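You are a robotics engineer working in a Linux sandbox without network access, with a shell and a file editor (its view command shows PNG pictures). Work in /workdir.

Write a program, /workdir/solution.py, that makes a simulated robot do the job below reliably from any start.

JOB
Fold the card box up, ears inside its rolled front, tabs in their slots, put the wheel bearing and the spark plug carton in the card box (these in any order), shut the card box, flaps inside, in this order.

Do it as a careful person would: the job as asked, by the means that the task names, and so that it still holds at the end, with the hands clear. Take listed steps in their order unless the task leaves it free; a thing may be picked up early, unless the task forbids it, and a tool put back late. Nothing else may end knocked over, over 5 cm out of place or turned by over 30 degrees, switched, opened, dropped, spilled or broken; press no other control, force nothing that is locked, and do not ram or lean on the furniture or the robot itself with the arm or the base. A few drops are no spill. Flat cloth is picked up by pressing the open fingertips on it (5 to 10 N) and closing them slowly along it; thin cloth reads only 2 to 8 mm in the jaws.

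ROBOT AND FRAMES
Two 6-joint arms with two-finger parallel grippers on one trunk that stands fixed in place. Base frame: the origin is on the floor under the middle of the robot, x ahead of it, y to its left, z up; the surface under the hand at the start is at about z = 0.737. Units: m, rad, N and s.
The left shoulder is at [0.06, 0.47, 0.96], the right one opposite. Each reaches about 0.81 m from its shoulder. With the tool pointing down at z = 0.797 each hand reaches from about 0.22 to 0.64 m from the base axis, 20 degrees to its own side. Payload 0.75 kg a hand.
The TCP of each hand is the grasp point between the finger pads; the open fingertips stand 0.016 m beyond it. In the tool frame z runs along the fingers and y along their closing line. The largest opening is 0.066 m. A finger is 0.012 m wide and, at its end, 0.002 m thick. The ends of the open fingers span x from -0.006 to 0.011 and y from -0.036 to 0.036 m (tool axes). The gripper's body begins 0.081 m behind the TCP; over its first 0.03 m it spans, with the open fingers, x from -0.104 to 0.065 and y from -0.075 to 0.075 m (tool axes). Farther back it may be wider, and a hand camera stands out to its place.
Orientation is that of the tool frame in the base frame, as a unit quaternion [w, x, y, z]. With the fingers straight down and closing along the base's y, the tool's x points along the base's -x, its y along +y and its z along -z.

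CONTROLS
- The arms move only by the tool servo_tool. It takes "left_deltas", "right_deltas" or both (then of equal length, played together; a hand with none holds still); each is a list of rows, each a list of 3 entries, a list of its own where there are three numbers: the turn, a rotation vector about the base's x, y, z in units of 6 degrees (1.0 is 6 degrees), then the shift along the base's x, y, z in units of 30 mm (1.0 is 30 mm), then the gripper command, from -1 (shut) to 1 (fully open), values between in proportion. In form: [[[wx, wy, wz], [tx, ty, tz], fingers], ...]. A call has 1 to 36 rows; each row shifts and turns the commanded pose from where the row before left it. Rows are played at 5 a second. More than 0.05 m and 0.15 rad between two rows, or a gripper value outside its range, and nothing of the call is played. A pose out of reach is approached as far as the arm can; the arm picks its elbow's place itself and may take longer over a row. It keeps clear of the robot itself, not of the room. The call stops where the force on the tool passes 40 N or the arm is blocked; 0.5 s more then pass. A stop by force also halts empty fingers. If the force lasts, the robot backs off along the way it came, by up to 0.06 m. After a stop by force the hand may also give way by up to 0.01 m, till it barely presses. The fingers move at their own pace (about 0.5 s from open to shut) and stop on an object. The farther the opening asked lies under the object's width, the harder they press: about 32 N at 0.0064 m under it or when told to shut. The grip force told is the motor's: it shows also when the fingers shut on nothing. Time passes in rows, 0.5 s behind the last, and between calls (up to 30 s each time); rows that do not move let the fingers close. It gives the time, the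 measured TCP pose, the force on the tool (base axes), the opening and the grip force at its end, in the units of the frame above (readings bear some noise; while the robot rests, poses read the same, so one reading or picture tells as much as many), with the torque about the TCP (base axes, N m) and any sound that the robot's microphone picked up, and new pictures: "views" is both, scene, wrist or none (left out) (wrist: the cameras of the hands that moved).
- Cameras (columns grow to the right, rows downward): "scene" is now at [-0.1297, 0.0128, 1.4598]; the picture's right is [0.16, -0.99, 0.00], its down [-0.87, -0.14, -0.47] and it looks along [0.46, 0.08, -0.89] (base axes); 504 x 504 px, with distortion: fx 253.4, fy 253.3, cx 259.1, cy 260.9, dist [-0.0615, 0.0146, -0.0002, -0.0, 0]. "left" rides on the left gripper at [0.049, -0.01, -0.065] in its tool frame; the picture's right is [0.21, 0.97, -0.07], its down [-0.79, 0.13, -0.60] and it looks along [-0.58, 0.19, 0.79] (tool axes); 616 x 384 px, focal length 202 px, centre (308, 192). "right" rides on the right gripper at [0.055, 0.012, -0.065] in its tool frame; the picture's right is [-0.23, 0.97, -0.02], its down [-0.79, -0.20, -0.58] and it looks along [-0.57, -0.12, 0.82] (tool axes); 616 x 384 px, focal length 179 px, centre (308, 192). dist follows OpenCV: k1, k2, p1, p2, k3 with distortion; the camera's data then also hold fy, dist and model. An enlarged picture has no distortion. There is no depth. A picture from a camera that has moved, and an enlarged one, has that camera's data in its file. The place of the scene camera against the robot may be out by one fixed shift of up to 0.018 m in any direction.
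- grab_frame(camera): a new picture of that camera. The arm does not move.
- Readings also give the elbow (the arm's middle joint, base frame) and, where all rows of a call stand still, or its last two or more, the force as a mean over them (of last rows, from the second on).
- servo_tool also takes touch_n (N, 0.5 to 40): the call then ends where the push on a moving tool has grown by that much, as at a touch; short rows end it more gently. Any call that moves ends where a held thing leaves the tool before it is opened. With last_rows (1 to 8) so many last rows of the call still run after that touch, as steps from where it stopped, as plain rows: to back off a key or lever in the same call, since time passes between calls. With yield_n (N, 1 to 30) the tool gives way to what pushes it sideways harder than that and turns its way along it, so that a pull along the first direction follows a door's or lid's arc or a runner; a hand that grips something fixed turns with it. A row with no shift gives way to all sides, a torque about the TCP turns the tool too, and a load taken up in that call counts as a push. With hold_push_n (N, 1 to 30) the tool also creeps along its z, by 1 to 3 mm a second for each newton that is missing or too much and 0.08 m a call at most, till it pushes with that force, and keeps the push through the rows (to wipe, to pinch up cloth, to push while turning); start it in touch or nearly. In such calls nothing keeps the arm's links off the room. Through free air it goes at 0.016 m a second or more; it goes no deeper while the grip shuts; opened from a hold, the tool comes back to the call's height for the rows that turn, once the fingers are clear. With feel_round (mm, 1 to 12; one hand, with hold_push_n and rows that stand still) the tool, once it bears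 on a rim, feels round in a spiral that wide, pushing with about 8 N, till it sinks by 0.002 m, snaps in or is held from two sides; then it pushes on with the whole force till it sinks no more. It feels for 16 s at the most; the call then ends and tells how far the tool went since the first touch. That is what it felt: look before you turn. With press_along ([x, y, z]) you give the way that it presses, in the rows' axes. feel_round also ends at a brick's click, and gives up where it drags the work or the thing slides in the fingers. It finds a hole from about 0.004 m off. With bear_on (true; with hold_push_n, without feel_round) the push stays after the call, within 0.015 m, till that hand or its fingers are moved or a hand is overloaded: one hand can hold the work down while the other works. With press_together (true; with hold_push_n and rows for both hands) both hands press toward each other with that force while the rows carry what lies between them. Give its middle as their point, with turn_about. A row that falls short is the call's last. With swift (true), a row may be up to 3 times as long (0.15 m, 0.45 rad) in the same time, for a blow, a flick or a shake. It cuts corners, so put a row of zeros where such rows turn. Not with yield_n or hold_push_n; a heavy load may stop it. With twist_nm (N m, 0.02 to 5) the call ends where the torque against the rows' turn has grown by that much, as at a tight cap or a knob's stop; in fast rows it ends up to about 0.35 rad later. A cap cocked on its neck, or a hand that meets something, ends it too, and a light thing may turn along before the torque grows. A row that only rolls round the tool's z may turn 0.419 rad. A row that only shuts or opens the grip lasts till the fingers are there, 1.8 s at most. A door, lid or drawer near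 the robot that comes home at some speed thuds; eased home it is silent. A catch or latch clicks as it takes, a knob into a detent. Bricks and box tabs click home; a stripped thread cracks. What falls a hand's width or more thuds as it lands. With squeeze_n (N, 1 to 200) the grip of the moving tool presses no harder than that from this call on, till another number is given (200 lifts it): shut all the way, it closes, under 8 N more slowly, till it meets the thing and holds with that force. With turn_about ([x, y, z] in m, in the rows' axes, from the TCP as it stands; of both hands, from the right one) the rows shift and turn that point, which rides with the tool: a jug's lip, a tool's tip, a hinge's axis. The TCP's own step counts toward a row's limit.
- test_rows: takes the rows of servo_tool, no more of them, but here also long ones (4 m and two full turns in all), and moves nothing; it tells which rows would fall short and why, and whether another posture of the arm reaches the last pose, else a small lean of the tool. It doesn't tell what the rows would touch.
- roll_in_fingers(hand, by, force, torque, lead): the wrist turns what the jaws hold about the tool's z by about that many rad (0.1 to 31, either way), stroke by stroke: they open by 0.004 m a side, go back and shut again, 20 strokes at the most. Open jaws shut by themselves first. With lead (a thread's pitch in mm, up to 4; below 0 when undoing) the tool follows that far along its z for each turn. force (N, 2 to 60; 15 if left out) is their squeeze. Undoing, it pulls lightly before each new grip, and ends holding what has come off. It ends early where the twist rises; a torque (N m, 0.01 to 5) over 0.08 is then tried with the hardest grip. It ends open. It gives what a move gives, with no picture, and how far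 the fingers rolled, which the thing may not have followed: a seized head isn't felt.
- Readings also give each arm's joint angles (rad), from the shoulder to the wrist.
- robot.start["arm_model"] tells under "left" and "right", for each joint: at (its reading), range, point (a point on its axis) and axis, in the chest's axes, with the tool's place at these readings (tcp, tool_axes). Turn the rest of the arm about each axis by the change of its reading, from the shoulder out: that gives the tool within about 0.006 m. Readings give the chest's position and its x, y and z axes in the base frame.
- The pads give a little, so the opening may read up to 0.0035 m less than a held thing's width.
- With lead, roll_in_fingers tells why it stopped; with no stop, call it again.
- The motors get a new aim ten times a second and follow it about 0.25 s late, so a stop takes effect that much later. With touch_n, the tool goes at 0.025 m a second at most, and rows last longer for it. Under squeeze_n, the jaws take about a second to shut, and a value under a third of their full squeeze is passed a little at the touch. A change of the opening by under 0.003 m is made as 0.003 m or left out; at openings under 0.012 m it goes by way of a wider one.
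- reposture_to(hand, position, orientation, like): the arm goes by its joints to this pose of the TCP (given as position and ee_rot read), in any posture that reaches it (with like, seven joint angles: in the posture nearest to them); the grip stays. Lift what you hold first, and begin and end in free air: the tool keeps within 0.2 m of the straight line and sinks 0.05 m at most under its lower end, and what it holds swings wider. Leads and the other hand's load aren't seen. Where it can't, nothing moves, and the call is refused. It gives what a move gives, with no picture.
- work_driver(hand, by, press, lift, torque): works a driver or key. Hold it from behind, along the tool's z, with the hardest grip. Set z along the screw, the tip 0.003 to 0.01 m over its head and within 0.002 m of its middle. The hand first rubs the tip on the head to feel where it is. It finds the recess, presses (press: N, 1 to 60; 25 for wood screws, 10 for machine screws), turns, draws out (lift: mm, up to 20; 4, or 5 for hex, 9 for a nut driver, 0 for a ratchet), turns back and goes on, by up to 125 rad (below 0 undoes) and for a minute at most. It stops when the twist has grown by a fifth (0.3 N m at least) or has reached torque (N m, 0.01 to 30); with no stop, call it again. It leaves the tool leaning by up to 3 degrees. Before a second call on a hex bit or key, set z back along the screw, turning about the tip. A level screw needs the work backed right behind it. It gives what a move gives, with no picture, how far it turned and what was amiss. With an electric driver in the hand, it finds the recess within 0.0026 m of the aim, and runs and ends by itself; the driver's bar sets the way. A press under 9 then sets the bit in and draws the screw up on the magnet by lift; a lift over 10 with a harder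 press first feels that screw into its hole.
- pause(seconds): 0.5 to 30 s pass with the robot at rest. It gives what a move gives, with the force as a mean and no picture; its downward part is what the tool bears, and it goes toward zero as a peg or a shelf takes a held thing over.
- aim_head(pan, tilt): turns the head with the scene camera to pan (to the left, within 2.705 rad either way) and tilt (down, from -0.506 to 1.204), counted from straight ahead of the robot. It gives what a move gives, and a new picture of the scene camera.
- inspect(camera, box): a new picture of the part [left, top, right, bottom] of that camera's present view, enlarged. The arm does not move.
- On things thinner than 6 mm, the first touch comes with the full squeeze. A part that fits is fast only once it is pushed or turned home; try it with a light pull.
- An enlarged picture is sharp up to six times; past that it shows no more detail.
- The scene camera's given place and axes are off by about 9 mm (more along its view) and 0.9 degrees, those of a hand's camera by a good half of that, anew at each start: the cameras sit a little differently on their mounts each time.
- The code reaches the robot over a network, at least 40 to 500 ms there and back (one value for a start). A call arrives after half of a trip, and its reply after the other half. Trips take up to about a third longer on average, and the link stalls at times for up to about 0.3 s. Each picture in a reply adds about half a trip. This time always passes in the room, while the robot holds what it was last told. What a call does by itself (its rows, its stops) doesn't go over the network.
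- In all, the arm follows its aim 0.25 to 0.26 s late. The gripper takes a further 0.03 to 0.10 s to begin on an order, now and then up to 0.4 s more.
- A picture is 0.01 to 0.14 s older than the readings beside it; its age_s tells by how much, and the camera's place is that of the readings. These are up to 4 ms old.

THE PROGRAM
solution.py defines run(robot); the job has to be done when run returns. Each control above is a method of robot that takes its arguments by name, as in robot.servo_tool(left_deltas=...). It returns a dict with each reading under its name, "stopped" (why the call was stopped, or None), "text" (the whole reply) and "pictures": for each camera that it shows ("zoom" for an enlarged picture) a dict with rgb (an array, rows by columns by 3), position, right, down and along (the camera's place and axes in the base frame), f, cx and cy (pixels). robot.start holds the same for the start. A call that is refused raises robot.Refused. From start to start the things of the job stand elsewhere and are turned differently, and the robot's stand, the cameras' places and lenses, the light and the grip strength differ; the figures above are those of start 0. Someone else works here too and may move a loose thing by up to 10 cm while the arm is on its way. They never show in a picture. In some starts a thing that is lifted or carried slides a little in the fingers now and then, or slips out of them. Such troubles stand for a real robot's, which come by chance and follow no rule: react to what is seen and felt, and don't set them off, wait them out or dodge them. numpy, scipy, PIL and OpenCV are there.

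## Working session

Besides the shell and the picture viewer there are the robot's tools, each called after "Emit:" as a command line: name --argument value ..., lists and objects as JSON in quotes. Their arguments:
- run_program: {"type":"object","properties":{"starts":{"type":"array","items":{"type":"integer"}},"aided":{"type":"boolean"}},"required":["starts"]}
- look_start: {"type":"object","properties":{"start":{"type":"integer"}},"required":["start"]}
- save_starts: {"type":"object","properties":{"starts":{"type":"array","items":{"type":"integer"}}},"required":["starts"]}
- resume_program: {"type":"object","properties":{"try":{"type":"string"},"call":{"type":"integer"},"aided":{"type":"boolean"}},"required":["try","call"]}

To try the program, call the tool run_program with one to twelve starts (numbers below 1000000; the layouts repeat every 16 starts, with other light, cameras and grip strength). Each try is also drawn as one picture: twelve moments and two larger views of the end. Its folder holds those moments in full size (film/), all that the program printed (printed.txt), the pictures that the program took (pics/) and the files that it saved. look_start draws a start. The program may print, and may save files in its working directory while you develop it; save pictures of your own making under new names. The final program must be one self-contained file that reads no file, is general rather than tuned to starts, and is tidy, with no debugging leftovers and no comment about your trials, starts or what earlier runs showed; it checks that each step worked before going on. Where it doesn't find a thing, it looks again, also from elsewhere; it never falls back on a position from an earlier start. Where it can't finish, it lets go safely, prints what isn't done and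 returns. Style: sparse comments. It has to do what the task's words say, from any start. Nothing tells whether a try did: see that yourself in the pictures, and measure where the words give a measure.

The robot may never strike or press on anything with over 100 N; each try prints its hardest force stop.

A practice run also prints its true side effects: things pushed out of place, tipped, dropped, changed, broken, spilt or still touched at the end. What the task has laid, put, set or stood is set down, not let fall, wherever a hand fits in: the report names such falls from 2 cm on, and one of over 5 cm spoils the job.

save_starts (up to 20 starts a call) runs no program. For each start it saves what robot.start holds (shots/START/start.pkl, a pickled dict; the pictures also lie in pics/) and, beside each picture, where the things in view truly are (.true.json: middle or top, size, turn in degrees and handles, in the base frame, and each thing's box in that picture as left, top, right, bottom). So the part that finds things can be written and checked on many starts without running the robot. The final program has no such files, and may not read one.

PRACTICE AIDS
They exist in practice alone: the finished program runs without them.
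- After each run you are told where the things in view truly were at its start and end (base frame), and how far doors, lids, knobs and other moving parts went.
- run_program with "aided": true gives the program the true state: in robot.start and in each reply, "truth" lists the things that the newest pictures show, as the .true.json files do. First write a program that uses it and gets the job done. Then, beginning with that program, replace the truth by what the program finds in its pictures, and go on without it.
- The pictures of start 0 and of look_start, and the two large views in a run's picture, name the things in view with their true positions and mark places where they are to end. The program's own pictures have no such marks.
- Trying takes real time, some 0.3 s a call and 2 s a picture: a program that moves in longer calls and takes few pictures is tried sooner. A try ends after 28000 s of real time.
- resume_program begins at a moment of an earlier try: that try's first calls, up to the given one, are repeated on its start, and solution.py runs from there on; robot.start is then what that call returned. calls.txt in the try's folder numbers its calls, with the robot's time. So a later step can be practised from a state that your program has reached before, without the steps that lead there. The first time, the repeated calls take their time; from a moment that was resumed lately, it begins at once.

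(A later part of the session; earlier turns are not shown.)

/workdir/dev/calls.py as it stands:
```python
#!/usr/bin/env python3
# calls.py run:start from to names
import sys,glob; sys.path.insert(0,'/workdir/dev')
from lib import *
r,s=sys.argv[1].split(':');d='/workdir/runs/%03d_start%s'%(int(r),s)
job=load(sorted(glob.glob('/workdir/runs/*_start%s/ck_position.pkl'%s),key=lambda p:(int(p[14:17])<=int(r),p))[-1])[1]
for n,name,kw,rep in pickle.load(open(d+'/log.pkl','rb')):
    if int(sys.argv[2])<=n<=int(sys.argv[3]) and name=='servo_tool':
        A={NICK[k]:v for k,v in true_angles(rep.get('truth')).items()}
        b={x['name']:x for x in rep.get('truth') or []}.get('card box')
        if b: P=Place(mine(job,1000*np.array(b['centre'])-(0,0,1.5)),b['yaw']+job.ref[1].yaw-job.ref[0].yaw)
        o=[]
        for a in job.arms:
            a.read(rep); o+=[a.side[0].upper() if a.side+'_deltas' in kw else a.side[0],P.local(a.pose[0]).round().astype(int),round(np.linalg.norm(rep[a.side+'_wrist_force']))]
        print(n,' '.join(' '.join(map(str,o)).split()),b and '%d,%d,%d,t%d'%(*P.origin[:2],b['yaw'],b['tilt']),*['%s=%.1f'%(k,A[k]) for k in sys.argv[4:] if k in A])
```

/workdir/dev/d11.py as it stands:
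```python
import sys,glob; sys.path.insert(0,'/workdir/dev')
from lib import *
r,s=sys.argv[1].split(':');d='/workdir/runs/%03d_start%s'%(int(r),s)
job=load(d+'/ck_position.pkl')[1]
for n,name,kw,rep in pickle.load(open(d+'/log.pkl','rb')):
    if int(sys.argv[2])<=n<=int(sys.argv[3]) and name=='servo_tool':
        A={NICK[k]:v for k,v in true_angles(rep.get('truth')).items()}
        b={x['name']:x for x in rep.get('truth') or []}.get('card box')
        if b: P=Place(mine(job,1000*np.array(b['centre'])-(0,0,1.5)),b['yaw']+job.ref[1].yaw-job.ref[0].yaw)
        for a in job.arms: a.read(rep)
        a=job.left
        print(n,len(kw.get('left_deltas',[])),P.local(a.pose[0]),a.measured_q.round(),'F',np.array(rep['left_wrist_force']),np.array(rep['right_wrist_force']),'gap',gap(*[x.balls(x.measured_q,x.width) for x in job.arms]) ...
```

```bash
cd /workdir && ./t 68 54 335 350; python3 dev/calls.py 68:54 340 346 nW; python3 dev/d11.py 68:54 340 346
```

```text
== 068_start54 04_23:49
337 look fBE=96
337 bent fBE 96
338 CHECKPOINT back_ears
345 TEXT 'stopped in row 20 left hand: the force on the tool passed its limit at 50 N the readings are from after the stop; the commanded pose is now the measured one'
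345 trouble Bending a crease again: stopped in row 20 left hand: the force on the tool passed its limit at 50 N the readings are from after the stop; the commanded pose is now the measured one.
341 L [-90 198 11] 9 r [ 0 -68 14] 9 391,-14,-2,t0 nW=1.4
342 L [-88 196 7] 27 r [ 0 -68 14] 7 391,-14,-2,t0 nW=0.0
343 L [-88 196 6] 29 r [ 0 -68 14] 7 391,-14,-2,t0 nW=0.0
345 l [-79 196 -30] 4 R [ -5 -68 12] 5 378,-16,-3,t27 nW=25.6
346 L [-75 194 51] 7 r [ -5 -69 12] 5 378,-16,-3,t27 nW=13.3
341 9 [-90.1 198.2  10.9] [  32.   25.  132.   85.   30. -142.] F [-6.1  3.4  5. ] [-3.2 -3.6  8.1] gap (175, 17, 14) table 30 plate 60 xmax 392 nW 1.4
342 4 [-87.6 195.8   6.7] [  32.   26.  132.   89.   31. -146.] F [-11.7  11.4  22. ] [-1.9 -3.8  5.2] gap (174, 17, 14) table 24 plate 60 xmax 394 nW 0.0
343 5 [-87.5 195.8   6.5] [  32.   26.  132.   90.   31. -146.] F [-0.9 -0.1 28.6] [-1.4 -2.5  6.7] gap (175, 17, 14) table 23 plate 60 xmax 393 nW 0.0
345 0 [-78.9 196.  -30. ] [  32.   26.  132.   89.   31. -146.] F [-2.3  0.   3.2] [-2.6 -4.7 -0.5] gap (167, 17, 14) table -12 plate 59 xmax 393 nW 25.6
346 5 [-74.7 193.6  51.2] [  32.   11.  132.   67.   34. -120.] F [-0.1 -1.1 -7.2] [-2.4 -4.5 -0.6] gap (183, 5, 14) table 67 plate 100 xmax 395 nW 13.3
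```

```bash
cd /workdir && ./t 68 50 215 228; wc -l src/*.py; cat dev/final.py
```

```text
== 068_start50 04_23:49
219 look 385 72 746 -4 0
223 TEXT 'stopped in row 18 right hand: the force on the tool passed its limit at 40 N the readings are from after the stop; the commanded pose is now the measured one'
223 trouble Bending a crease again: stopped in row 18 right hand: the force on the tool passed its limit at 40 N the readings are from after the stop; the commanded pose is now the measured one.
  309 src/10_arm.py
  189 src/20_see.py
  256 src/24_model.py
  122 src/30_base.py
  397 src/40_fold.py
  147 src/50_items.py
  327 src/60_job.py
 1747 total
#!/usr/bin/env python3
# writes the tidy solution.py
import glob,re,ast
src=''.join(open(f).read() for f in sorted(glob.glob('/workdir/src/*.py')))
out=''.join(l for l in src.splitlines(True) if not re.match(r'\s*(trace|truth|where|keep|judge|judge_item|learn_offset)\(',l))
tree=ast.parse(out)
import builtins,collections
names=collections.Counter(re.findall(r'[A-Za-z_]\w*',out))
for n in ast.walk(tree):
    if isinstance(n,(ast.FunctionDef,ast.ClassDef)) and names[n.name]<2 and n.name!='run': print('unused',n.name)
    if isinstance(n,ast.FunctionDef):
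        st={x.id for x in ast.walk(n) if isinstance(x,ast.Name) and isinstance(x.ctx,ast.Store)}|{a.arg for a in n.args.args}
        ld={x.id for x in ast.walk(n) if isinstance(x,ast.Name) and isinstance(x.ctx,ast.Load)}
        if st-ld-{'_','self','again'}: print('unused in',n.name,st-ld-{'_','self','again'})
allst={x.id for x in ast.walk(tree) if isinstance(x,ast.Name) and isinstance(x.ctx,ast.Store)}|{x.arg for x in ast.walk(tree) if isinstance(x,ast.arg)}|{x.name for x in ast.walk(tree) if isinstance(x,(ast.FunctionDef,ast.ClassDef,ast.ExceptHandler))}|{x.asname or x.name for x in ast.walk(tree) if isinstance(x,ast.alias)}
print('undefined',{x.id for x in ast.walk(tree) if isinstance(x,ast.Name)}-allst-set(dir(builtins)),'once',[n for n in allst if n and names[n]<2])
open('/workdir/solution.py','w').write(out)
print(len(out.splitlines()),'lines; longest',max(map(len,out.splitlines())))
```

```bash
cd /workdir && cat src/40_fold.py
```

```text
# ---------------------------------------------------------------- folding

X, Y = vec(1, 0, 0), vec(0, 1, 0)
TRAVEL = 85.0
BACK_CREASE = vec(0, 72, 1.5)


def pad(axes, facing, opening):
    """From the fingertip whose pad faces this way to the point between the fingertips."""
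    return axes[:, 1] * np.sign(axes[:, 1] @ facing) * opening / 2


def on_lid(back, lid, along, off):
    """A point outside the lid, for given angles of the back wall and the lid."""
    return BACK_CREASE + about_x(back) @ (48.5 * Y + about_x(lid) @ vec(0, along, -off))


class Folder(Bench):
    """The moves that fold the box. Points and tool axes are given in the box's axes."""

    def at(self, arm):
        return self.place.local(arm.pose[0])

    def go(self, arm, axes, *points, **options):
        return self.move(arm, *[self.place.pose(point, axes) for point in points], **options)

    def path(self, arm, steps):
        """One row for each step: (point, axes, opening) or (point, axes, opening, push)."""
        return [(arm.solve(self.place.pose(*step[:2])), step[2], self.place.axes @ (step[3] if step[3:] else np.zeros(3)))
                for step in steps]

    def trail(self, arm, steps, **options):
        return self.play({arm: self.path(arm, steps)}, **options)

    def easing(self, arm):
        tip, axes = arm.goal
        return [(arm.solve((tip + UP * 5 * s ** 2, axes)), arm.opening, arm.push * max(0, 1 - 1.3 * s))
                for s in np.linspace(0, 1, 9)[1:]]

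    def rise(self, arm, height=TRAVEL):
        tip, axes = arm.goal
        if arm.push.any():
            self.play({arm: self.easing(arm)}, exact=False)
        climb = self.place.origin[2] + height - tip[2]
        if climb > 1:
            self.move(arm, (tip + UP * climb, axes), speed=18, exact=False)

    def hover(self, arm, axes, point, opening=None, height=TRAVEL):
        """Brings the hand over a point, above the walls."""
        self.rise(arm, height)
        self.swing(arm, self.place.pose(vec(point[0], point[1], height), axes), opening=opening)

    def retire(self, arm):
        self.rise(arm)
        self.swing(arm, self.parking(arm), speed=35)

    def confirm(self):
        before = self.place
        self.look()
        if before.off(self.place) > 9:
            raise Failed("the box has moved")

    def hold(self, arm, x, y, opening, lean=38, skew=0, roll=0, force=21, slide=0):
        """Pins the box's bottom to the bench."""
        axes = tool((90 - skew) * arm.sign, lean, roll)
        self.hover(arm, axes, (x - slide, y), opening)
        self.confirm()
        self.go(arm, axes, (x - slide, y, 20), (x, y, 16), speed=15, rest=3)
        self.go(arm, axes, (x, y, 4), speed=3)
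        self.press(arm, (0, 0, -force))
        where(self, arm, "hold")
        self.confirm()

    def stand_by(self, *arms):
        for arm in arms:
            self.hover(arm, tool(90 * arm.sign, 25), (10, 60 - 210 * arm.sign), FULL_OPENING, 130)

    def drag(self, target):
        """Slides the flat blank to another place, with a fingertip of each hand on an ear."""
        def pose(arm, point):
            way = point[:2] - arm.shoulder[:2]
            return point, tool(np.degrees(np.arctan2(way[1], way[0])), np.interp(np.linalg.norm(way), (500, 720), (0, 40)))

        def awkward(ears):
            return sum(max(0, 3 * (280 - x), x - 515) for x in start.world(ears)[:, 0]) + 20 * (ears[0][0] == ears[1][0])

        start = self.place
        ears = min([(vec(106 * a, 94, CARD), vec(-106 * b, -96, CARD)) for a in (1, -1) for b in (1, -1)], key=awkward)
        for arm, ear in zip(self.arms, ears):
            self.swing(arm, pose(arm, start.world(ear + 55 * UP)), opening=0)
            self.move(arm, pose(arm, start.world(ear + 12 * UP)), speed=15, rest=1)
            self.move(arm, pose(arm, start.world(ear)), speed=3)
            self.press(arm, (0, 0, -10))
        far = max(np.linalg.norm(target.world(ear) - start.world(ear)) for ear in ears)
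        places = start.toward(target, int(far / 7) + 5)
        self.play({arm: [(arm.solve(pose(arm, b.world(ear))), 0, 5 * unit(b.world(ear) - a.world(ear)) - 10 * UP)
                         for a, b in zip(places, places[1:])] for arm, ear in zip(self.arms, ears)}, rest=2)
        self.place = target
        self.play({arm: self.easing(arm) for arm in self.arms})
        for arm in self.arms:
            self.rise(arm)

    def sideways(self, arm, side, lean, tilt):
        """Tool axes with the jaws across the box, the body tilted to the arm's own end and leant to a side."""
        return about_x(tilt * arm.sign) @ about_y(lean * side) @ tool(90 * arm.sign)

    def reach_under(self, arm, first, out):
        """Lowers a fingertip outside an edge and slides it in to the first step of a lift."""
        point, axes, opening, push = first
        outside = point + 11 * out
        self.hover(arm, axes, outside, opening)
        self.go(arm, axes, outside + 9 * UP, speed=15, rest=2)
        self.trail(arm, [(outside + z * UP, axes, opening, min(z - 3, 0) * UP) for z in (6, 3, 1, 0, 0)]
                   + [(point + d * out, axes, opening, -3 * UP - 2 * out) for d in (9, 7, 5, 3, 1, 0)]
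                   + [(point, axes, opening, s * push - (3 - 2 * s) * UP) for s in (0.4, 0.6, 0.8, 1)])
        where(self, arm, "under")

    def pry(self, angle=38):
        """Breaks the far side's crease: that side is pinned, and the near edge is lifted by friction."""
        arm, axes = self.left, self.sideways(self.left, -1, 9, 0)

        def step(a, force=9):
            way = -X * cos(a) + UP * sin(a)
            return 81.5 * X + 211 * way + pad(axes, X, 60), axes, 60, -force * way

        self.hold(self.right, 95, -10, 0, skew=20, force=18)
        self.reach_under(arm, step(0), -X)
        self.trail(arm, [step(a) for a in (0.5, 1.2, *np.arange(2.5, angle, 2))], rest=10)
        truth("pry")
        where(self, arm)
        self.trail(arm, [step(a, min(9, a - 10)) for a in np.arange(angle, 9, -2.0)])
        self.go(arm, axes, step(10)[0] - 6 * X, speed=4)
        self.rise(arm)
        self.rise(self.right)
        truth("pried")

    def take(self, arm, axes, point):
        """Grips a wall from above."""
        above = point - 30 * axes[:, 2]
        self.hover(arm, axes, above, 30)
        self.go(arm, axes, above, point, speed=12, rest=2)
        self.grip(arm, 0)
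        if not 0.8 < arm.width < 12:
            raise Failed("the wall is not in the jaws")
        arm.carrying = True

    def let_go(self, arm):
        arm.carrying = False
        if arm.push.any():
            self.press(arm, (0, 0, 0))
        self.grip(arm, 28)
        tip, axes = arm.goal
        self.move(arm, (tip - 30 * axes[:, 2], axes), speed=15, exact=False)
        self.rise(arm)

    def free_hands(self):
        for arm in self.arms:
            if arm.carrying or arm.opening == 0 and arm.width > 1:
                self.let_go(arm)
            self.rise(arm)
        self.stand_by(self.right, self.left)

    def withdraw(self):
        self.free_hands()
        for arm in self.arms:
            self.retire(arm)

    def regain(self, choices=()):
        """Looks at the box, and again farther round and with the hands out of the way if it is not seen."""
        try:
            self.look(choices)
        except Failed:
            self.withdraw()
            self.look(choices, 400)

    def tip(self, arm, crease, turn):
        """Tips the gripped box about a crease whose panel the other hand pins, which leaves that panel ajar."""
        point, axes = self.place.local(arm.goal[0]), self.place.axes.T @ arm.goal[1]
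        steps = [(crease + turned(turn * s) @ (point - crease), turned(turn * s) @ axes, 0) for s in np.linspace(0, 1, 19)]
        self.trail(arm, steps, rest=12)
        truth("tilted")
        self.trail(arm, steps[:8:-1])
        self.rise(self.left if arm is self.right else self.right, 45)
        self.trail(arm, steps[8::-1], rest=1)

    def fold(self, arm, axes, name, shift, length, angle, dwell):
        """Turns a panel that lies ajar up about its crease and on over to the angle; shift is along the crease."""
        out = vec(*PANELS[name][2], 0)
        crease, first = vec(*PANELS[name][1], CARD / 2) + shift, self.angles[name]
        first += (self.angles["top"] * 0.55 + self.angles["inner"] * 0.45) * (name == "front")
        upright = 90 - np.degrees(np.arcsin(-axes[:, 2] @ out))
        # A fingertip may jam on the bench, so it stays a little above it where the edge is high enough.
        below = np.clip(7, length * sin(first) - 3, length * sin(first))

        def step(a, effort=1):
            along, under = out * cos(a) + UP * sin(a), out * sin(a) - UP * cos(a)
            back = out * cos(max(a, upright)) + UP * sin(max(a, upright))
            depth = min(below / sin(upright) + (a - first) / 7, 12)
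            opening = np.interp(a, (30, 100), (60, 18))
            push = -min(230 / length, (a - first) / 3) * under - np.interp(a, (30, 70), (7, 0)) * along
            return crease + CARD / 2 * under + length * along - depth * back + pad(axes, -out, opening), axes, opening, effort * push

        def reached():
            tip = self.at(arm) - pad(axes, -out, arm.width) - crease - 5 * abs(axes[2, 0]) * UP
            return np.degrees(np.arctan2(tip[2], tip @ out) + CARD / 2 / np.hypot(tip[2], tip @ out))

        self.reach_under(arm, step(first, first < 20), out)
        aim = angle - 12 * (dwell > 0)
        self.trail(arm, [step(a) for a in np.linspace(first, aim, int(3 + (aim - first) / 5))], rest=2)
        for _ in range(3 * (dwell > 0)):
            short = min(angle - reached(), 15)
            if short > 1:
                self.trail(arm, [step(aim + s * short) for s in (0.3, 0.6, 0.9)], rest=2)
                aim += 0.9 * short
        self.trail(arm, [step(aim)], rest=5 * dwell)
        truth("over %.1f" % reached())
        self.trail(arm, [step(a, 0) for a in np.linspace(aim, 0.55 * angle, 8)])
        self.rise(arm, max(TRAVEL, length + 15))

    def fold_ear(self, arm, side, angle, dwell):
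        """Sweeps an ear round with one finger and pinches it toward its side wall."""
        end = -arm.sign

        def axes(a):
            return self.sideways(arm, side, np.interp(a, (-20, 40), (4 * end - 8, 0)), 28)

        def step(a):
            inner = 81.5 - 38 * sin(a) + np.interp(a, (0, 90, 150), (6, 0, -1))
            outer = np.interp(a, (110, 145), (max(100, inner + 14), 84))
            y = 68 + max(38 * cos(a) + 6 * sin(a), -34)
            return vec(side * (inner + outer) / 2, end * y, np.interp(a, (0, 100), (20, 25))), axes(a), outer - inner

        behind = vec(side * 120, end * 62, 20)
        self.hover(arm, axes(-40), behind, 14)
        self.go(arm, axes(-40), behind, speed=15, rest=1)
        self.go(arm, axes(-40), step(-40)[0], speed=6)
        self.trail(arm, [step(a) for a in np.linspace(-40, angle, 26)], rest=int(5 * dwell))
        truth("ear in %.1f" % arm.width)
        self.trail(arm, [(vec(side * (84 - opening / 2), end * 34, 25), axes(90), opening) for opening in range(30, 61, 6)])
        self.go(arm, axes(90), vec(side * 54, end * 34, 60), speed=6)
        self.rise(arm)

    def lengthways(self, arm, lean, tilt=0):
        """Tool axes with the jaws along the box, the body leant to the arm's own end and tilted to the robot."""
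        return about_x(lean * arm.sign) @ about_y(-tilt) @ DOWN

    def roll_front(self):
        """Stands the front wall up with one finger, rolls the inner wall over the ears and pinches it shut."""
        arm = self.right

        def step(y, z, lean, opening, push=(0, 0, 0)):
            axes = self.lengthways(arm, lean, 16 - lean / 2)
            return vec(0, y, z) + pad(axes, -Y, max(opening, 9)), axes, opening, vec(*push)

        def over(a):
            return step(-71.5 + 42 * sin(a) - 3 * cos(a), 49.4 + 38 * cos(a) + 1.5 * sin(a), np.interp(a, (30, 90), (32, 15)),
                        np.interp(a, (60, 90), (56, 50)), min(5, a / 8) * vec(0, cos(a), -sin(a)))

        def down(a):
            radius, lean = np.interp(a, (0, 60), (36, 40)), np.interp(a, (0, 20), (15, 0))
            y = -66.5 + radius * cos(a) + 1.5 * sin(a)
            return step(y, 49.4 - radius * sin(a) + 1.5 * cos(a), lean, (y + 76) / cos(lean), (0, 0, -5))

        up = [step(-74.5 - 96 * cos(a), 96 * sin(a) - 12, 32, np.interp(a, (40, 90), (14, 56))) for a in np.arange(30, 90, 4.0)]
        self.clicks = 0
        self.hover(arm, up[0][1], up[0][0] - 20 * Y, 14, 110)
        self.go(arm, up[0][1], up[0][0] - 20 * Y, up[0][0], speed=10)
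        self.trail(arm, up + [over(a) for a in np.arange(10, 91, 5.0)])
        truth("over")
        self.trail(arm, [down(a) for a in np.arange(5, 63, 4.0)])
        truth("down")
        self.trail(arm, [step(-75 + max(w, 9), 11, 0, w) for w in (26, 23, 20, 16, 12, 8, 4, 0)], rest=4)
        truth("pinch %.1f" % arm.width)

    def seat_tabs(self):
        """Strokes the pinched inner wall down, in its middle and then over each tab, until both tabs have clicked."""
        arm, axes = self.right, self.lengthways(self.right, 0, 16)
        y = self.at(arm)[1] - (arm.width - 8.4) / 2
        # Tabs that jam on the bottom keep the jaws apart until the wall is eased up.
        for height in (16, 19, 22):
            if arm.width > 11:
                self.go(arm, axes, (0, y, height), speed=2, rest=3)
        for x, squeeze in ((0, 4), (0, 8), (0, 12), (0, 12), (30, 12), (30, 14), (-30, 12), (-30, 14)) * 2:
            if abs(self.at(arm)[0] - x) > 15:
                self.grip(arm, 15)
                self.go(arm, axes, (x, y + 3, 15), speed=6, rest=1)
            self.grip(arm, 0, squeeze_n=squeeze)
            self.trail(arm, [(vec(x, y, z), axes, 0, -1.5 * squeeze * UP) for z in np.linspace(13, 7, 6)], rest=2)
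            truth("seat")
            self.press(arm, (0, 0, 0), squeeze_n=3)
            if self.clicks >= 2:
                break
            self.go(arm, axes, (x, y, 15), speed=3)
        trace("note clicks", self.clicks, x, squeeze)
        self.grip(arm, 24, squeeze_n=200)

    def shift(self, arm, target):
        """Slides the box by the wall that the hand grips."""
        point, axes = self.place.local(arm.goal[0]), self.place.axes.T @ arm.goal[1]
        self.move(arm, target.pose(point + 2 * UP, axes), speed=10)
        self.move(arm, target.pose(point, axes), rest=1)
        self.place = target

    def lift_lid(self):
        """Breaks the back wall's crease by lifting the lid at its flap."""
        arm, axes = self.left, self.lengthways(self.left, 30)
        point = vec(0, 252, 1.5) - 18 * axes[:, 2]
        self.take(arm, axes, point)
        steps = [(BACK_CREASE + about_x(a) @ (point - BACK_CREASE), about_x(a) @ axes, 0) for a in np.linspace(0, 45, 19)]
        self.trail(arm, steps, rest=8)
        truth("lifted")
        self.trail(arm, steps[:7:-1])
        self.let_go(arm)
        truth("lifted")

    def push_lid_up(self):
        """Stands the back wall up against the ears and starts the lid's own crease."""
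        arm, axes = self.left, tool(-90, 45)

        def step(back, lid, along):
            return on_lid(back, lid, along, 5), axes, 44

        # Up to 45 degrees the lid rests on the fingers by its edge, beyond that on their tips.
        steps = [(on_lid(a, 0, 133.8, 1.5) - (0, 4, 17), axes, 44) for a in np.linspace(11, 45, 11)] \
            + [step(a, 0, np.interp(a, (50, 75), (118, 108))) for a in np.linspace(47, 90, 13)]
        self.hover(arm, axes, (0, 290), 44, 130)
        self.go(arm, axes, (0, 280, 22), steps[0][0], speed=12)
        self.trail(arm, steps)
        truth("up")
        self.trail(arm, [step(90, a, 108 + a / 10) for a in np.linspace(0, 35, 10)], rest=25)
        truth("over")
        self.trail(arm, [step(90 - 50 * s, 35 - 22 * s, 111) for s in np.linspace(0, 1, 14)])
        self.go(arm, axes, step(40, 13, 111)[0] + 50 * Y)

    def astride(self, back, height, lean, opening=FULL_OPENING, push=(0, 0, 0)):
        """A step for the left hand with one fingertip behind the back wall and the other over the lid."""
        axes = self.lengthways(self.left, lean)
        return BACK_CREASE + about_x(back) @ vec(0, height, -1) + pad(axes, -Y, opening), axes, opening, vec(*push)

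    def lower_lid(self):
        """Leaves the lid ajar with its wings inside, under the left hand; the right hand backs the box."""
        arm, axes, stop = self.left, self.lengthways(self.left, 35), tool(90, 42)

        def step(back, lid, along):
            return on_lid(back, lid, along, CARD) + pad(axes, Y, FULL_OPENING), axes, FULL_OPENING

        if self.angles["lid"] < 32:
            steps = [step(40 + 50 * s, 13 + 17 * s, 100 - 48 * s) for s in np.linspace(0, 1, 20)] \
                + [step(90, a, np.interp(a, (30, 65), (52, 57))) for a in np.linspace(30, 65, 12)]
        else:
            # Pushed any farther, a lid that is bent already would catch its wings on the back ears.
            steps = [self.astride(a, 38, 57, 0) for a in np.linspace(35, 90, 18)] \
                + [self.astride(90, 42, 57, opening, -4 * Y) for opening in np.linspace(0, FULL_OPENING, 8)] \
                + [self.astride(90, 42 - 5 * s, 57 - 22 * s, push=-4 * Y) for s in np.linspace(0, 1, 12)]
        self.hover(self.right, stop, (0, -92), 44)
        self.go(self.right, stop, (0, -92, 36), (0, -76, 36), speed=10)
        self.swing(arm, self.place.pose(steps[0][0] + vec(0, 30, 10), steps[0][1]), opening=steps[0][2])
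        self.confirm()
        self.go(arm, steps[0][1], steps[0][0])
        self.trail(arm, steps, rest=3)

    def tuck_flap(self, angle):
        """Bends the flap in and lowers it behind the front wall, then presses the lid level.

        The flap's spring is what keeps the box shut, so it is bent no farther than it needs to be.
        """
        left, right, axes = self.left, self.right, tool(90, 42)

        def both(lid, flap, short=0.0):
            force = np.interp(flap, (58, 100), (0, 5))
            point = on_lid(90, lid, 133.8, 0) + about_x(90 + lid + flap) @ vec(0, np.interp(lid, (71.5, 78), (30, 17)), -CARD / 2)
            return (self.astride(90, np.interp(lid, (63, 78), (36.5, 40)), np.interp(lid, (63, 77), (35, 18))),
                    (point + vec(0, short - 3.7, -3.3), axes, 44, force * about_x(90 + lid + flap)[:, 2]))

        def together(steps):
            self.play({arm: self.path(arm, own) for arm, own in zip(self.arms, zip(*steps))}, rest=2)

        self.go(right, axes, (0, -100, max(self.at(right)[2], 50)), (0, -100, 110), (0, -86, 104), speed=12)
        self.go(left, *both(64, 35)[0][1::-1], speed=2)
        together([both(64, flap) for flap in np.linspace(35, angle - 4, 18)])
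        truth("flap in")
        lag = [(arm.goal[0] - arm.pose[0]) @ self.place.axes[:, 1] for arm in self.arms]
        trace("note lag", lag[0], lag[1])
        together([both(lid, angle - np.interp(lid, (64, 68, 73, 78), (4, 0, 0, 8)), np.clip(lag[1] - lag[0], -3, 5))
                  for lid in np.linspace(64, 78, 12)])
        truth("flap down")
        self.press(right, (0, 0, 0))
        self.go(right, axes, (0, -80, 70), (0, -75, 105), (0, -45, 100), (0, -45, 88), speed=10)
        self.go(right, axes, (0, -48, 53), speed=3, rest=24)
        truth("pressed")
        self.go(right, axes, (0, -48, 95), (0, -110, 110), speed=15)

    def leave_lid(self):
        self.press(self.left, (0, 0, 0))
        self.go(self.left, self.lengthways(self.left, 20), *(self.at(self.left) + [(0, 12, 8), (0, 30, 60)]), speed=6)
```

```bash
cd /workdir && cat src/60_job.py; cat src/30_base.py
```

```text
# ---------------------------------------------------------------- the job

# Where the box is within easy reach of both hands, for the work on its front and on its lid.
FRONT_WORK, LID_WORK = (392, 74, -4), (390, -12, 0)
SEATS = {"bearing": (-22, 0), "carton": (40, 4)}
ROLLED = {"front": 89.5, "top": 81.0, "inner": 98.5, ("side", 1): 90.0, ("side", -1): 90.0,
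          ("front ear", 1): 89.6, ("front ear", -1): 89.6}
SHUT = {"back": 88.0, "lid": 92.0, "flap": 87.0}


class Job(Packer):
    rolled = False

    def work_place(self, x, y, yaw):
        return Place((x, y, self.place.origin[2]), yaw)

    def expect(self, angles):
        self.angles.update(angles)
        self.loose.update(angles)

    def take_front(self):
        if not self.right.carrying:
            self.take(self.right, self.lengthways(self.right, 0, 16), vec(0, -68.5, 14))

    def slide(self, target):
        if self.angles["side", 1] < 60:
            return self.drag(target)
        arm = self.right if self.rolled else self.left
        self.free_hands()
        if self.rolled:
            self.take_front()
        else:
            self.take(arm, self.sideways(arm, 1, 0, 15), vec(83, 30, 20))
        self.shift(arm, target)
        self.let_go(arm)

    def settle(self, tolerance=16):
        """Brings the box back to the work place if it is not there."""
        target = self.work_place(*(LID_WORK if self.rolled else FRONT_WORK))
        for _ in range(6):
            if self.place.off(target) < tolerance:
                return
            try:
                self.slide(target)
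            except Failed as trouble:
                print(f"Sliding the box again: {trouble}.")
                self.free_hands()
            self.regain()
        if self.place.off(target) >= tolerance:
            raise Failed("the box does not stay within reach")

    def bend(self, name, least, move, *arms, choices=None):
        """Repeats a move until a crease keeps the least angle; the arms stand by while that is measured."""
        completed = 0
        for _ in range(5):
            before = self.angles[name]
            if before >= least:
                return
            self.settle()
            try:
                move(completed)
                self.stand_by(*arms)
                completed += 1
            except Failed as trouble:
                print(f"Bending a crease again: {trouble}.")
                self.free_hands()
            self.regain(choices or [{name: angle} for angle in np.arange(before - 4, least + 35, 4)])
            trace("bent", NICK[name], round(self.angles[name]))
        if self.angles[name] < least:
            raise Failed("a crease does not stay bent")

    def clear_spot(self, name, item):
        """A free spot within easy reach for a thing, or None if it may stay where it is."""
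        work, level = self.work_place(*FRONT_WORK), self.place.origin[2]
        lane = [(x, y, 0) for x in (-35, 0, 35) for y in range(-250, -170, 10)]
        swept = [box_points(self.place, self.angles)] if self.rolled else \
            [place.world(RIM) for place in self.place.toward(work, 10)] + [work.world(lane)]
        taken = cKDTree(np.vstack(swept + [other.rim() for other in self.items.values() if other is not item])[:, :2])

        def fits(thing, room, reach):
            return taken.query(thing.rim()[:, :2])[0].min() > room and not self.in_box(thing) \
                and np.linalg.norm((thing.foot - self.right.shoulder)[:2]) < reach

        if not self.rolled and fits(item, 14, 750):
            return None
        xs, ys = np.arange(200, 640, 2.0), np.arange(-340, 0, 2.0)
        top = cv2.GaussianBlur(self.zoom(vec(410, -170, level), 260).from_above(xs, ys, level).astype(np.float32), (0, 0), 1.5)
        clutter = np.maximum(np.hypot(*np.gradient(top, axis=(0, 1))).max(2) - 2, 0)

        def cost(thing):
            area = np.vstack([thing.foot + (thing.rim() - thing.foot) * s for s in (0.4, 0.8, 1.1, 1.4, 1.7)])
            return map_coordinates(clutter, ((area[:, :2] - (xs[0], ys[0])) / 2).T, order=1, mode="nearest").mean() \
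                + np.linalg.norm(thing.foot - item.foot) / 150

        spots = [item.moved(vec(x, y, level), 15) for x in range(290, 560, 10) for y in range(-230, -90, 10)]
        spots = [spot for spot in spots if fits(spot, 24, 570)]
        if not spots:
            raise Failed(f"there is no room for the {name}")
        return min(spots, key=cost)

    def find_blank(self):
        for arm in self.arms:
            self.reposture(arm, self.parking(arm))
        for pan in (0.15, 0.35, -0.05):
            self.aim_head(pan)
            self.place = spot_blank(self.zoom(vec(400, 100, NOMINAL_BENCH), 400), NOMINAL_BENCH)
            if self.place and self.survey(SURVEY[::2]):
                return
        self.place = None
        raise Failed("the flat box is not in sight")

    def make_room(self):
        for name in SPOTTERS:
            self.find(name)
        for name in SPOTTERS:
            self.bring(name, self.clear_spot)

    def prepare(self):
        self.find_blank()
        learn_offset(self)
        self.make_room()

    def position(self):
        for _ in range(3):
            self.settle(6)
            for arm in self.arms:
                self.retire(arm)
            if self.survey(SURVEY):
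                learn_offset(self)
                return self.stand_by(*self.arms)
            self.regain()
        raise Failed("the hand cameras do not agree on the box")

    def sides(self):
        left, right = self.arms

        def tip(again):
            self.hold(right, -95, -20, 0)
            self.take(left, self.sideways(left, 1, 0, 15), vec(84, 30, 24))
            self.tip(left, vec(-81.5, 0, 1.5), -32 * Y)
            self.let_go(left)

        def fold(again):
            self.hold(right, -30 * side, -50, 40)
            self.fold(left, self.sideways(left, side, 10, 6 + 6 * side), ("side", side), 40 * Y, 48.2, 149 + 2 * again, 8)
            self.expect({("side", side): 88, ("front ear", side): -15, ("back ear", side): -15})

        for side, loosen in ((1, lambda again: self.pry()), (-1, tip)):
            self.bend(("side", side), 7, loosen, left, right)
            self.bend(("side", side), 80, fold, left, right)

    def front_ears(self):
        left, right = self.arms

        def fold(again):
            self.hold(left, 29 * side, 50, 60, slide=12 * side)
            self.fold_ear(right, side, 151 + 2 * again, 7)
            self.expect({("front ear", side): 90})

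        for side in (1, -1):
            self.bend(("front ear", side), 80, fold, right, left)

    def front(self):
        left, right = self.arms

        def tip(again):
            self.hold(right, 0, -131, 0)
            self.take(left, self.sideways(left, 1, 0, 38), vec(-84, 35, 26))
            self.tip(left, vec(0, -115, 1.5), 52 * X)
            self.let_go(left)
            self.expect({"front": 1, "top": 10, "inner": 5})

        def fold(again):
            self.hold(left, 25, 45, 50)
            self.fold(right, self.lengthways(right, 20), "front", 0, 99, 88, 0)
            self.expect({"front": 38})

        self.bend("top", 6, tip, right, left)
        self.bend("front", 28, fold, right)
        self.roll_front()
        self.seat_tabs()
        self.stand_by(right, left)
        self.angles.update(ROLLED)
        self.loose -= set(ROLLED)
        self.regain([{name: ROLLED[name] * share for name in ("front", "top", "inner")} for share in np.linspace(0.4, 1, 7)])
        if self.clicks < 2 or self.angles["front"] < 80:
            raise Failed("the tabs are not in their slots")
        self.angles.update(ROLLED)
        self.loose -= set(ROLLED)
        self.rolled = True

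    def back_ears(self):
        def fold(again):
            if not self.right.carrying:
                self.take_front()
                self.press(self.right, (0, 0, -12))
                self.look()
            self.fold_ear(self.left, side, 157 + 2 * again, 7)
            self.expect({("back ear", side): 93})

        for side in (-1, 1):
            self.bend(("back ear", side), 83, fold, self.left)
        self.press(self.right, (0, 0, 0))

    def lid_flaps(self):
        left, right = self.arms

        def tip_wing(again):
            self.take_front()
            self.hold(left, side * 90, 200, 0, force=18)
            self.tip(right, vec(side * 81, 0, 1), side * 33 * Y)
            self.let_go(right)

        def tip_flap(again):
            self.hold(left, 0, 266, 0)
            self.take(right, self.sideways(right, 1, 0, 40), vec(-81.5, -22, 26))
            self.tip(right, vec(0, 245, 1.5), -34 * X)
            self.let_go(right)

        def hold_lid():
            if not right.push.any():
                self.hold(right, 0, 140, 60, lean=39, skew=9, force=18)

        def fold_wing(again):
            axes = self.sideways(left, side, 10, 8 + 6 * side) @ about_z(180)
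            hold_lid()
            self.hover(left, axes, (90 * side, 250))
            self.fold(left, axes, ("wing", side), 214 * Y, 40.3, 162 + 2 * again, 7)
            self.hover(left, axes, (40 * side, 300))
            self.expect({("wing", side): 94})

        def fold_flap(again):
            hold_lid()
            self.fold(left, self.lengthways(left, 15), "flap", 0, 39.7, 103 + 5 * again, 2)
            self.expect({"flap": 58})

        for side in (-1, 1):
            self.bend(("wing", side), 9, tip_wing, left)
        self.bend("flap", 9, tip_flap, left, right)
        for side in (-1, 1):
            self.bend(("wing", side), 85, fold_wing)
        self.bend("flap", 47, fold_flap, left)
        self.stand_by(right)

    def lid_up(self):
        right = self.right

        def hold_bottom():
            if not right.push.any():
                self.hold(right, 0, 1, 50, lean=29, roll=180, force=18)

        def lift(again):
            hold_bottom()
            self.lift_lid()
            self.expect({"back": 13, "lid": 0})

        def push(again):
            hold_bottom()
            self.push_lid_up()
            self.expect({"back": 46, "lid": 15})

        self.regain()
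        self.bend("back", 7, lift)
        self.bend("back", 35, push, right)

    def fold_up(self):
        self.prepare()
        self.position()
        self.sides()
        self.front_ears()
        self.front()
        self.back_ears()
        self.lid_flaps()
        self.lid_up()

    def seat(self, name, item):
        """Where a thing is to go next on its way into the box, or None once it lies there."""
        seat = item.moved(self.place.world((*SEATS[name], CARD)), 90 + self.place.yaw)
        rim = self.place.local(item.rim())
        if np.all((rim[:, :2] > (-68, -52)) & (rim[:, :2] < (14 if name == "bearing" else 68, 64))):
            return None
        if self.in_box(item) or self.plan_grasp(name, seat)[0] < 8:
            return seat
        return self.clear_spot(name, item)

    def pack(self):
        self.settle(30)
        self.retire(self.right)
        self.regain()
        for name in SEATS:
            self.find(name)
        for name in (*SEATS, "bearing"):
            self.bring(name, self.seat)

    def shut(self):
        def close(again):
            self.lower_lid()
            self.expect({"back": 90, "lid": 61})
            self.look()
            for angle in (105, 110, 116):
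                self.tuck_flap(angle)
                self.expect(SHUT)
                self.look([SHUT] + [{"back": 88, "lid": lid, "flap": 54} for lid in (70, 74, 78, 82)])
                trace("note tucked", angle, round(self.angles["lid"]), round(self.angles["flap"]))
                if self.angles["flap"] > 75:
                    break
            self.leave_lid()

        ajar = [{"back": back, "lid": lid, "flap": 62} for back in range(40, 91, 10) for lid in range(10, 81, 7)]
        self.bend("lid", 86, close, *self.arms, choices=[SHUT] + ajar)


def run(robot):
    job = Job(robot)
    steps = {"folding the box": job.fold_up, "packing it": job.pack, "shutting it": job.shut}
    try:
        for name in list(steps):
            steps[name]()
            del steps[name]
        print("The box is folded, packed and shut.")
    except (Failed, robot.Refused) as trouble:
        print(f"Not done: {', '.join(steps)} ({trouble}).")
    if job.place:
        with suppress(Failed, robot.Refused):
            job.withdraw()


# ---------------------------------------------------------------- looking and calibrating

NOMINAL_BENCH = 742.0
# Tilt about the way from the shoulder, tilt along it, roll and height of the hand for the calibration pictures.
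SURVEY = [(0, 10, 0, 170), (22, 5, 45, 120), (10, 25, 90, 130), (-18, 5, 75, 90), (0, 30, 0, 75),
          (18, 5, -75, 90), (-10, 25, -90, 130), (-22, 5, -45, 120), (0, -12, 0, 110)]


class Bench(Rig):
    """The robot with what it has measured of itself and of the box."""

    def __init__(self, robot):
        super().__init__(robot)
        self.place = None
        self.angles, self.loose = dict(FLAT), set()
        self.shots, self.surveyed = [], []
        self.scene_fix = np.zeros(3), np.eye(3)
        for arm in self.arms:
            view = View(robot.start["pictures"][arm.side])
            tcp, axes = arm.tcp(arm.measured_q)
            arm.mount, arm.focal = (axes.T @ (view.position - tcp), axes.T @ view.axes), view.f

    def parking(self, arm):
        return vec(330, 60 - 400 * arm.sign, 1000), tool(20 * arm.sign)

    def aim_head(self, pan):
        self.head = self.note(self.robot.aim_head(pan=pan, tilt=0.95))["pictures"]["scene"]

    def zoom(self, point, radius):
        """An enlarged scene picture round a point."""
        head = View(self.head)
        local = (point - head.position - self.scene_fix[0]) @ (self.scene_fix[1] @ head.axes)
        lens = np.array([[head.f, 0, self.head["cx"]], [0, self.head.get("fy", head.f), self.head["cy"]], [0, 0, 1]])
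        u, v = cv2.projectPoints(local[None], np.zeros(3), np.zeros(3), lens,
                                 np.array(self.head.get("dist", np.zeros(5)), float))[0].ravel()
        side = len(head.rgb)
        half = int(np.clip(head.f * radius / local[2], side / 12, side / 2))
        u, v = (int(np.clip(c, half, side - half)) for c in (u, v))
        reply = self.robot.inspect(camera="scene", box=[u - half, v - half, u + half, v + half])
        view = View(reply["pictures"]["zoom"])
        view.position, view.axes = view.position + self.scene_fix[0], self.scene_fix[1] @ view.axes
        return view

    def hand_view(self, arm, reply=None):
        reply = reply or self.robot.grab_frame(camera=arm.side)
        view = View(reply["pictures"][arm.side])
        place_hand_view(view, arm, arm.measured_q, arm.error)
        return view

    def survey_pose(self, arm, sideways, forward, roll, height):
        target = self.place.world((0, 40 - 70 * arm.sign, 0))
        way = unit((target - arm.shoulder) * (1, 1, 0))
        axes = turned(way * sideways) @ tool(np.degrees(np.arctan2(way[1], way[0])), forward, roll)
        sight = axes @ vec(-0.3, 0, 0.95)
        tip = target + sight * (height + 80) / sight[2] - axes @ (arm.mount[0] - TIP)
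        tip[2] = max(tip[2], target[2] + 70)
        body = tip[0] - 130 * axes[0, 2]
        tip[0] += np.clip(body, 270, 460) - body
        while arm.solve((tip, axes))[2] < 45:
            tip -= 10 * way
        return tip, axes

    def survey(self, stations):
        """Calibrates arms and cameras on the flat blank; False if too few of the pictures agree."""
        index, shots = len(self.surveyed), list(self.shots)
        for arm in self.arms:
            for station in stations:
                reply = self.move(arm, self.survey_pose(arm, *station), speed=30, opening=FULL_OPENING, rest=2, views="wrist")
                view = self.hand_view(arm, reply)
                edges = align_view(view, self.place, (12, 5, 3, 2) if index else (40, 25, 12, 5, 3, 2))
                if len(edges[0]) > 70:
                    shots.append((index, arm, arm.measured_q, view, edges))
                view.rgb = None
            self.move(arm, self.parking(arm), speed=35)
        places = self.surveyed + [self.place]
        while all(2 * sum(shot[:2] == (index, arm) for shot in shots) > len(stations) for arm in self.arms):
            places, scatter = calibrate(self.arms, shots, places)
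            trace("calibrated", len(shots), places[-1].origin, places[-1].yaw, scatter.mean(), scatter.max())
            if scatter.max() < 1.0:
                self.shots, self.surveyed, self.place = shots, places, places[-1]
                self.align_scene(self.zoom(self.place.world((0, 58, 0)), 290))
                return True
            del shots[scatter.argmax()]
        return False

    def align_scene(self, view):
        position, axes = view.position, view.axes
        rough = spot_blank(view, self.place.origin[2]) or self.place
        turn = about_z(self.place.yaw - rough.yaw)
        view.position, view.axes = self.place.origin + turn @ (position - rough.origin), turn @ axes
        align_view(view, self.place, (12, 6, 3, 2, 2))
        self.scene_fix = self.scene_fix[0] + view.position - position, view.axes @ axes.T @ self.scene_fix[1]

    def look(self, choices=(), radius=270):
        """Measures where the box stands and how its loose panels lie; choices are angles that some creases may have."""
        views = [self.zoom(self.place.world((0, 55, 20)), radius)]
        single = bool(choices) and len(choices[0]) == 1
        views += [self.hand_view(arm) for arm in self.arms if single and self.place.local(arm.pose[0])[2] > 120]
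        for view in views:
            view.covers = np.vstack([arm.balls(arm.measured_q, arm.width) for arm in self.arms])
        spreads = dict.fromkeys(self.loose, 3.0)
        place, angles, share = fit_box(views[:1], self.place, self.angles, spreads)
        if share < 0.55:
            other = fit_box(views[:1], seek_box(views[0], self.place, self.angles), self.angles, spreads)
            place, angles, share = max((place, angles, share), other, key=lambda fit: fit[2])
        if choices:
            def merit(choice):
                surprise = sum(abs(angle - self.angles[name]) for name, angle in choice.items())
                return support(views, place, {**angles, **choice}) - min(surprise / 2, 5 + surprise / 6, 11)

            self.loose.update(choices[0])
            spreads.update(dict.fromkeys(choices[0], 10.0))
            fits = [fit_box(views, place, {**angles, **choice}, spreads, (6, 3, 2))
                    for choice in sorted(choices, key=merit)[-1 if single else -6:]]
            place, angles, closer = max(fits, key=lambda fit: fit[2])
            share = max(share, closer)
        judge(self, views, place, angles, choices, share)
        if share < 0.34:
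            raise Failed("the box is not in sight")
        self.place, self.angles = place, {name: min(angle, 100) for name, angle in angles.items()}
```

```bash
cd /workdir && python3 dev/final.py && cmp solution.py solution_v068.py && md5sum solution.py && grep -n "open(\|pickle\|truth\|trace" solution.py | head
```

```text
undefined set() once ['run']
1714 lines; longest 142
88bc4c7900ffb15ef04b37a152467f66  solution.py
```

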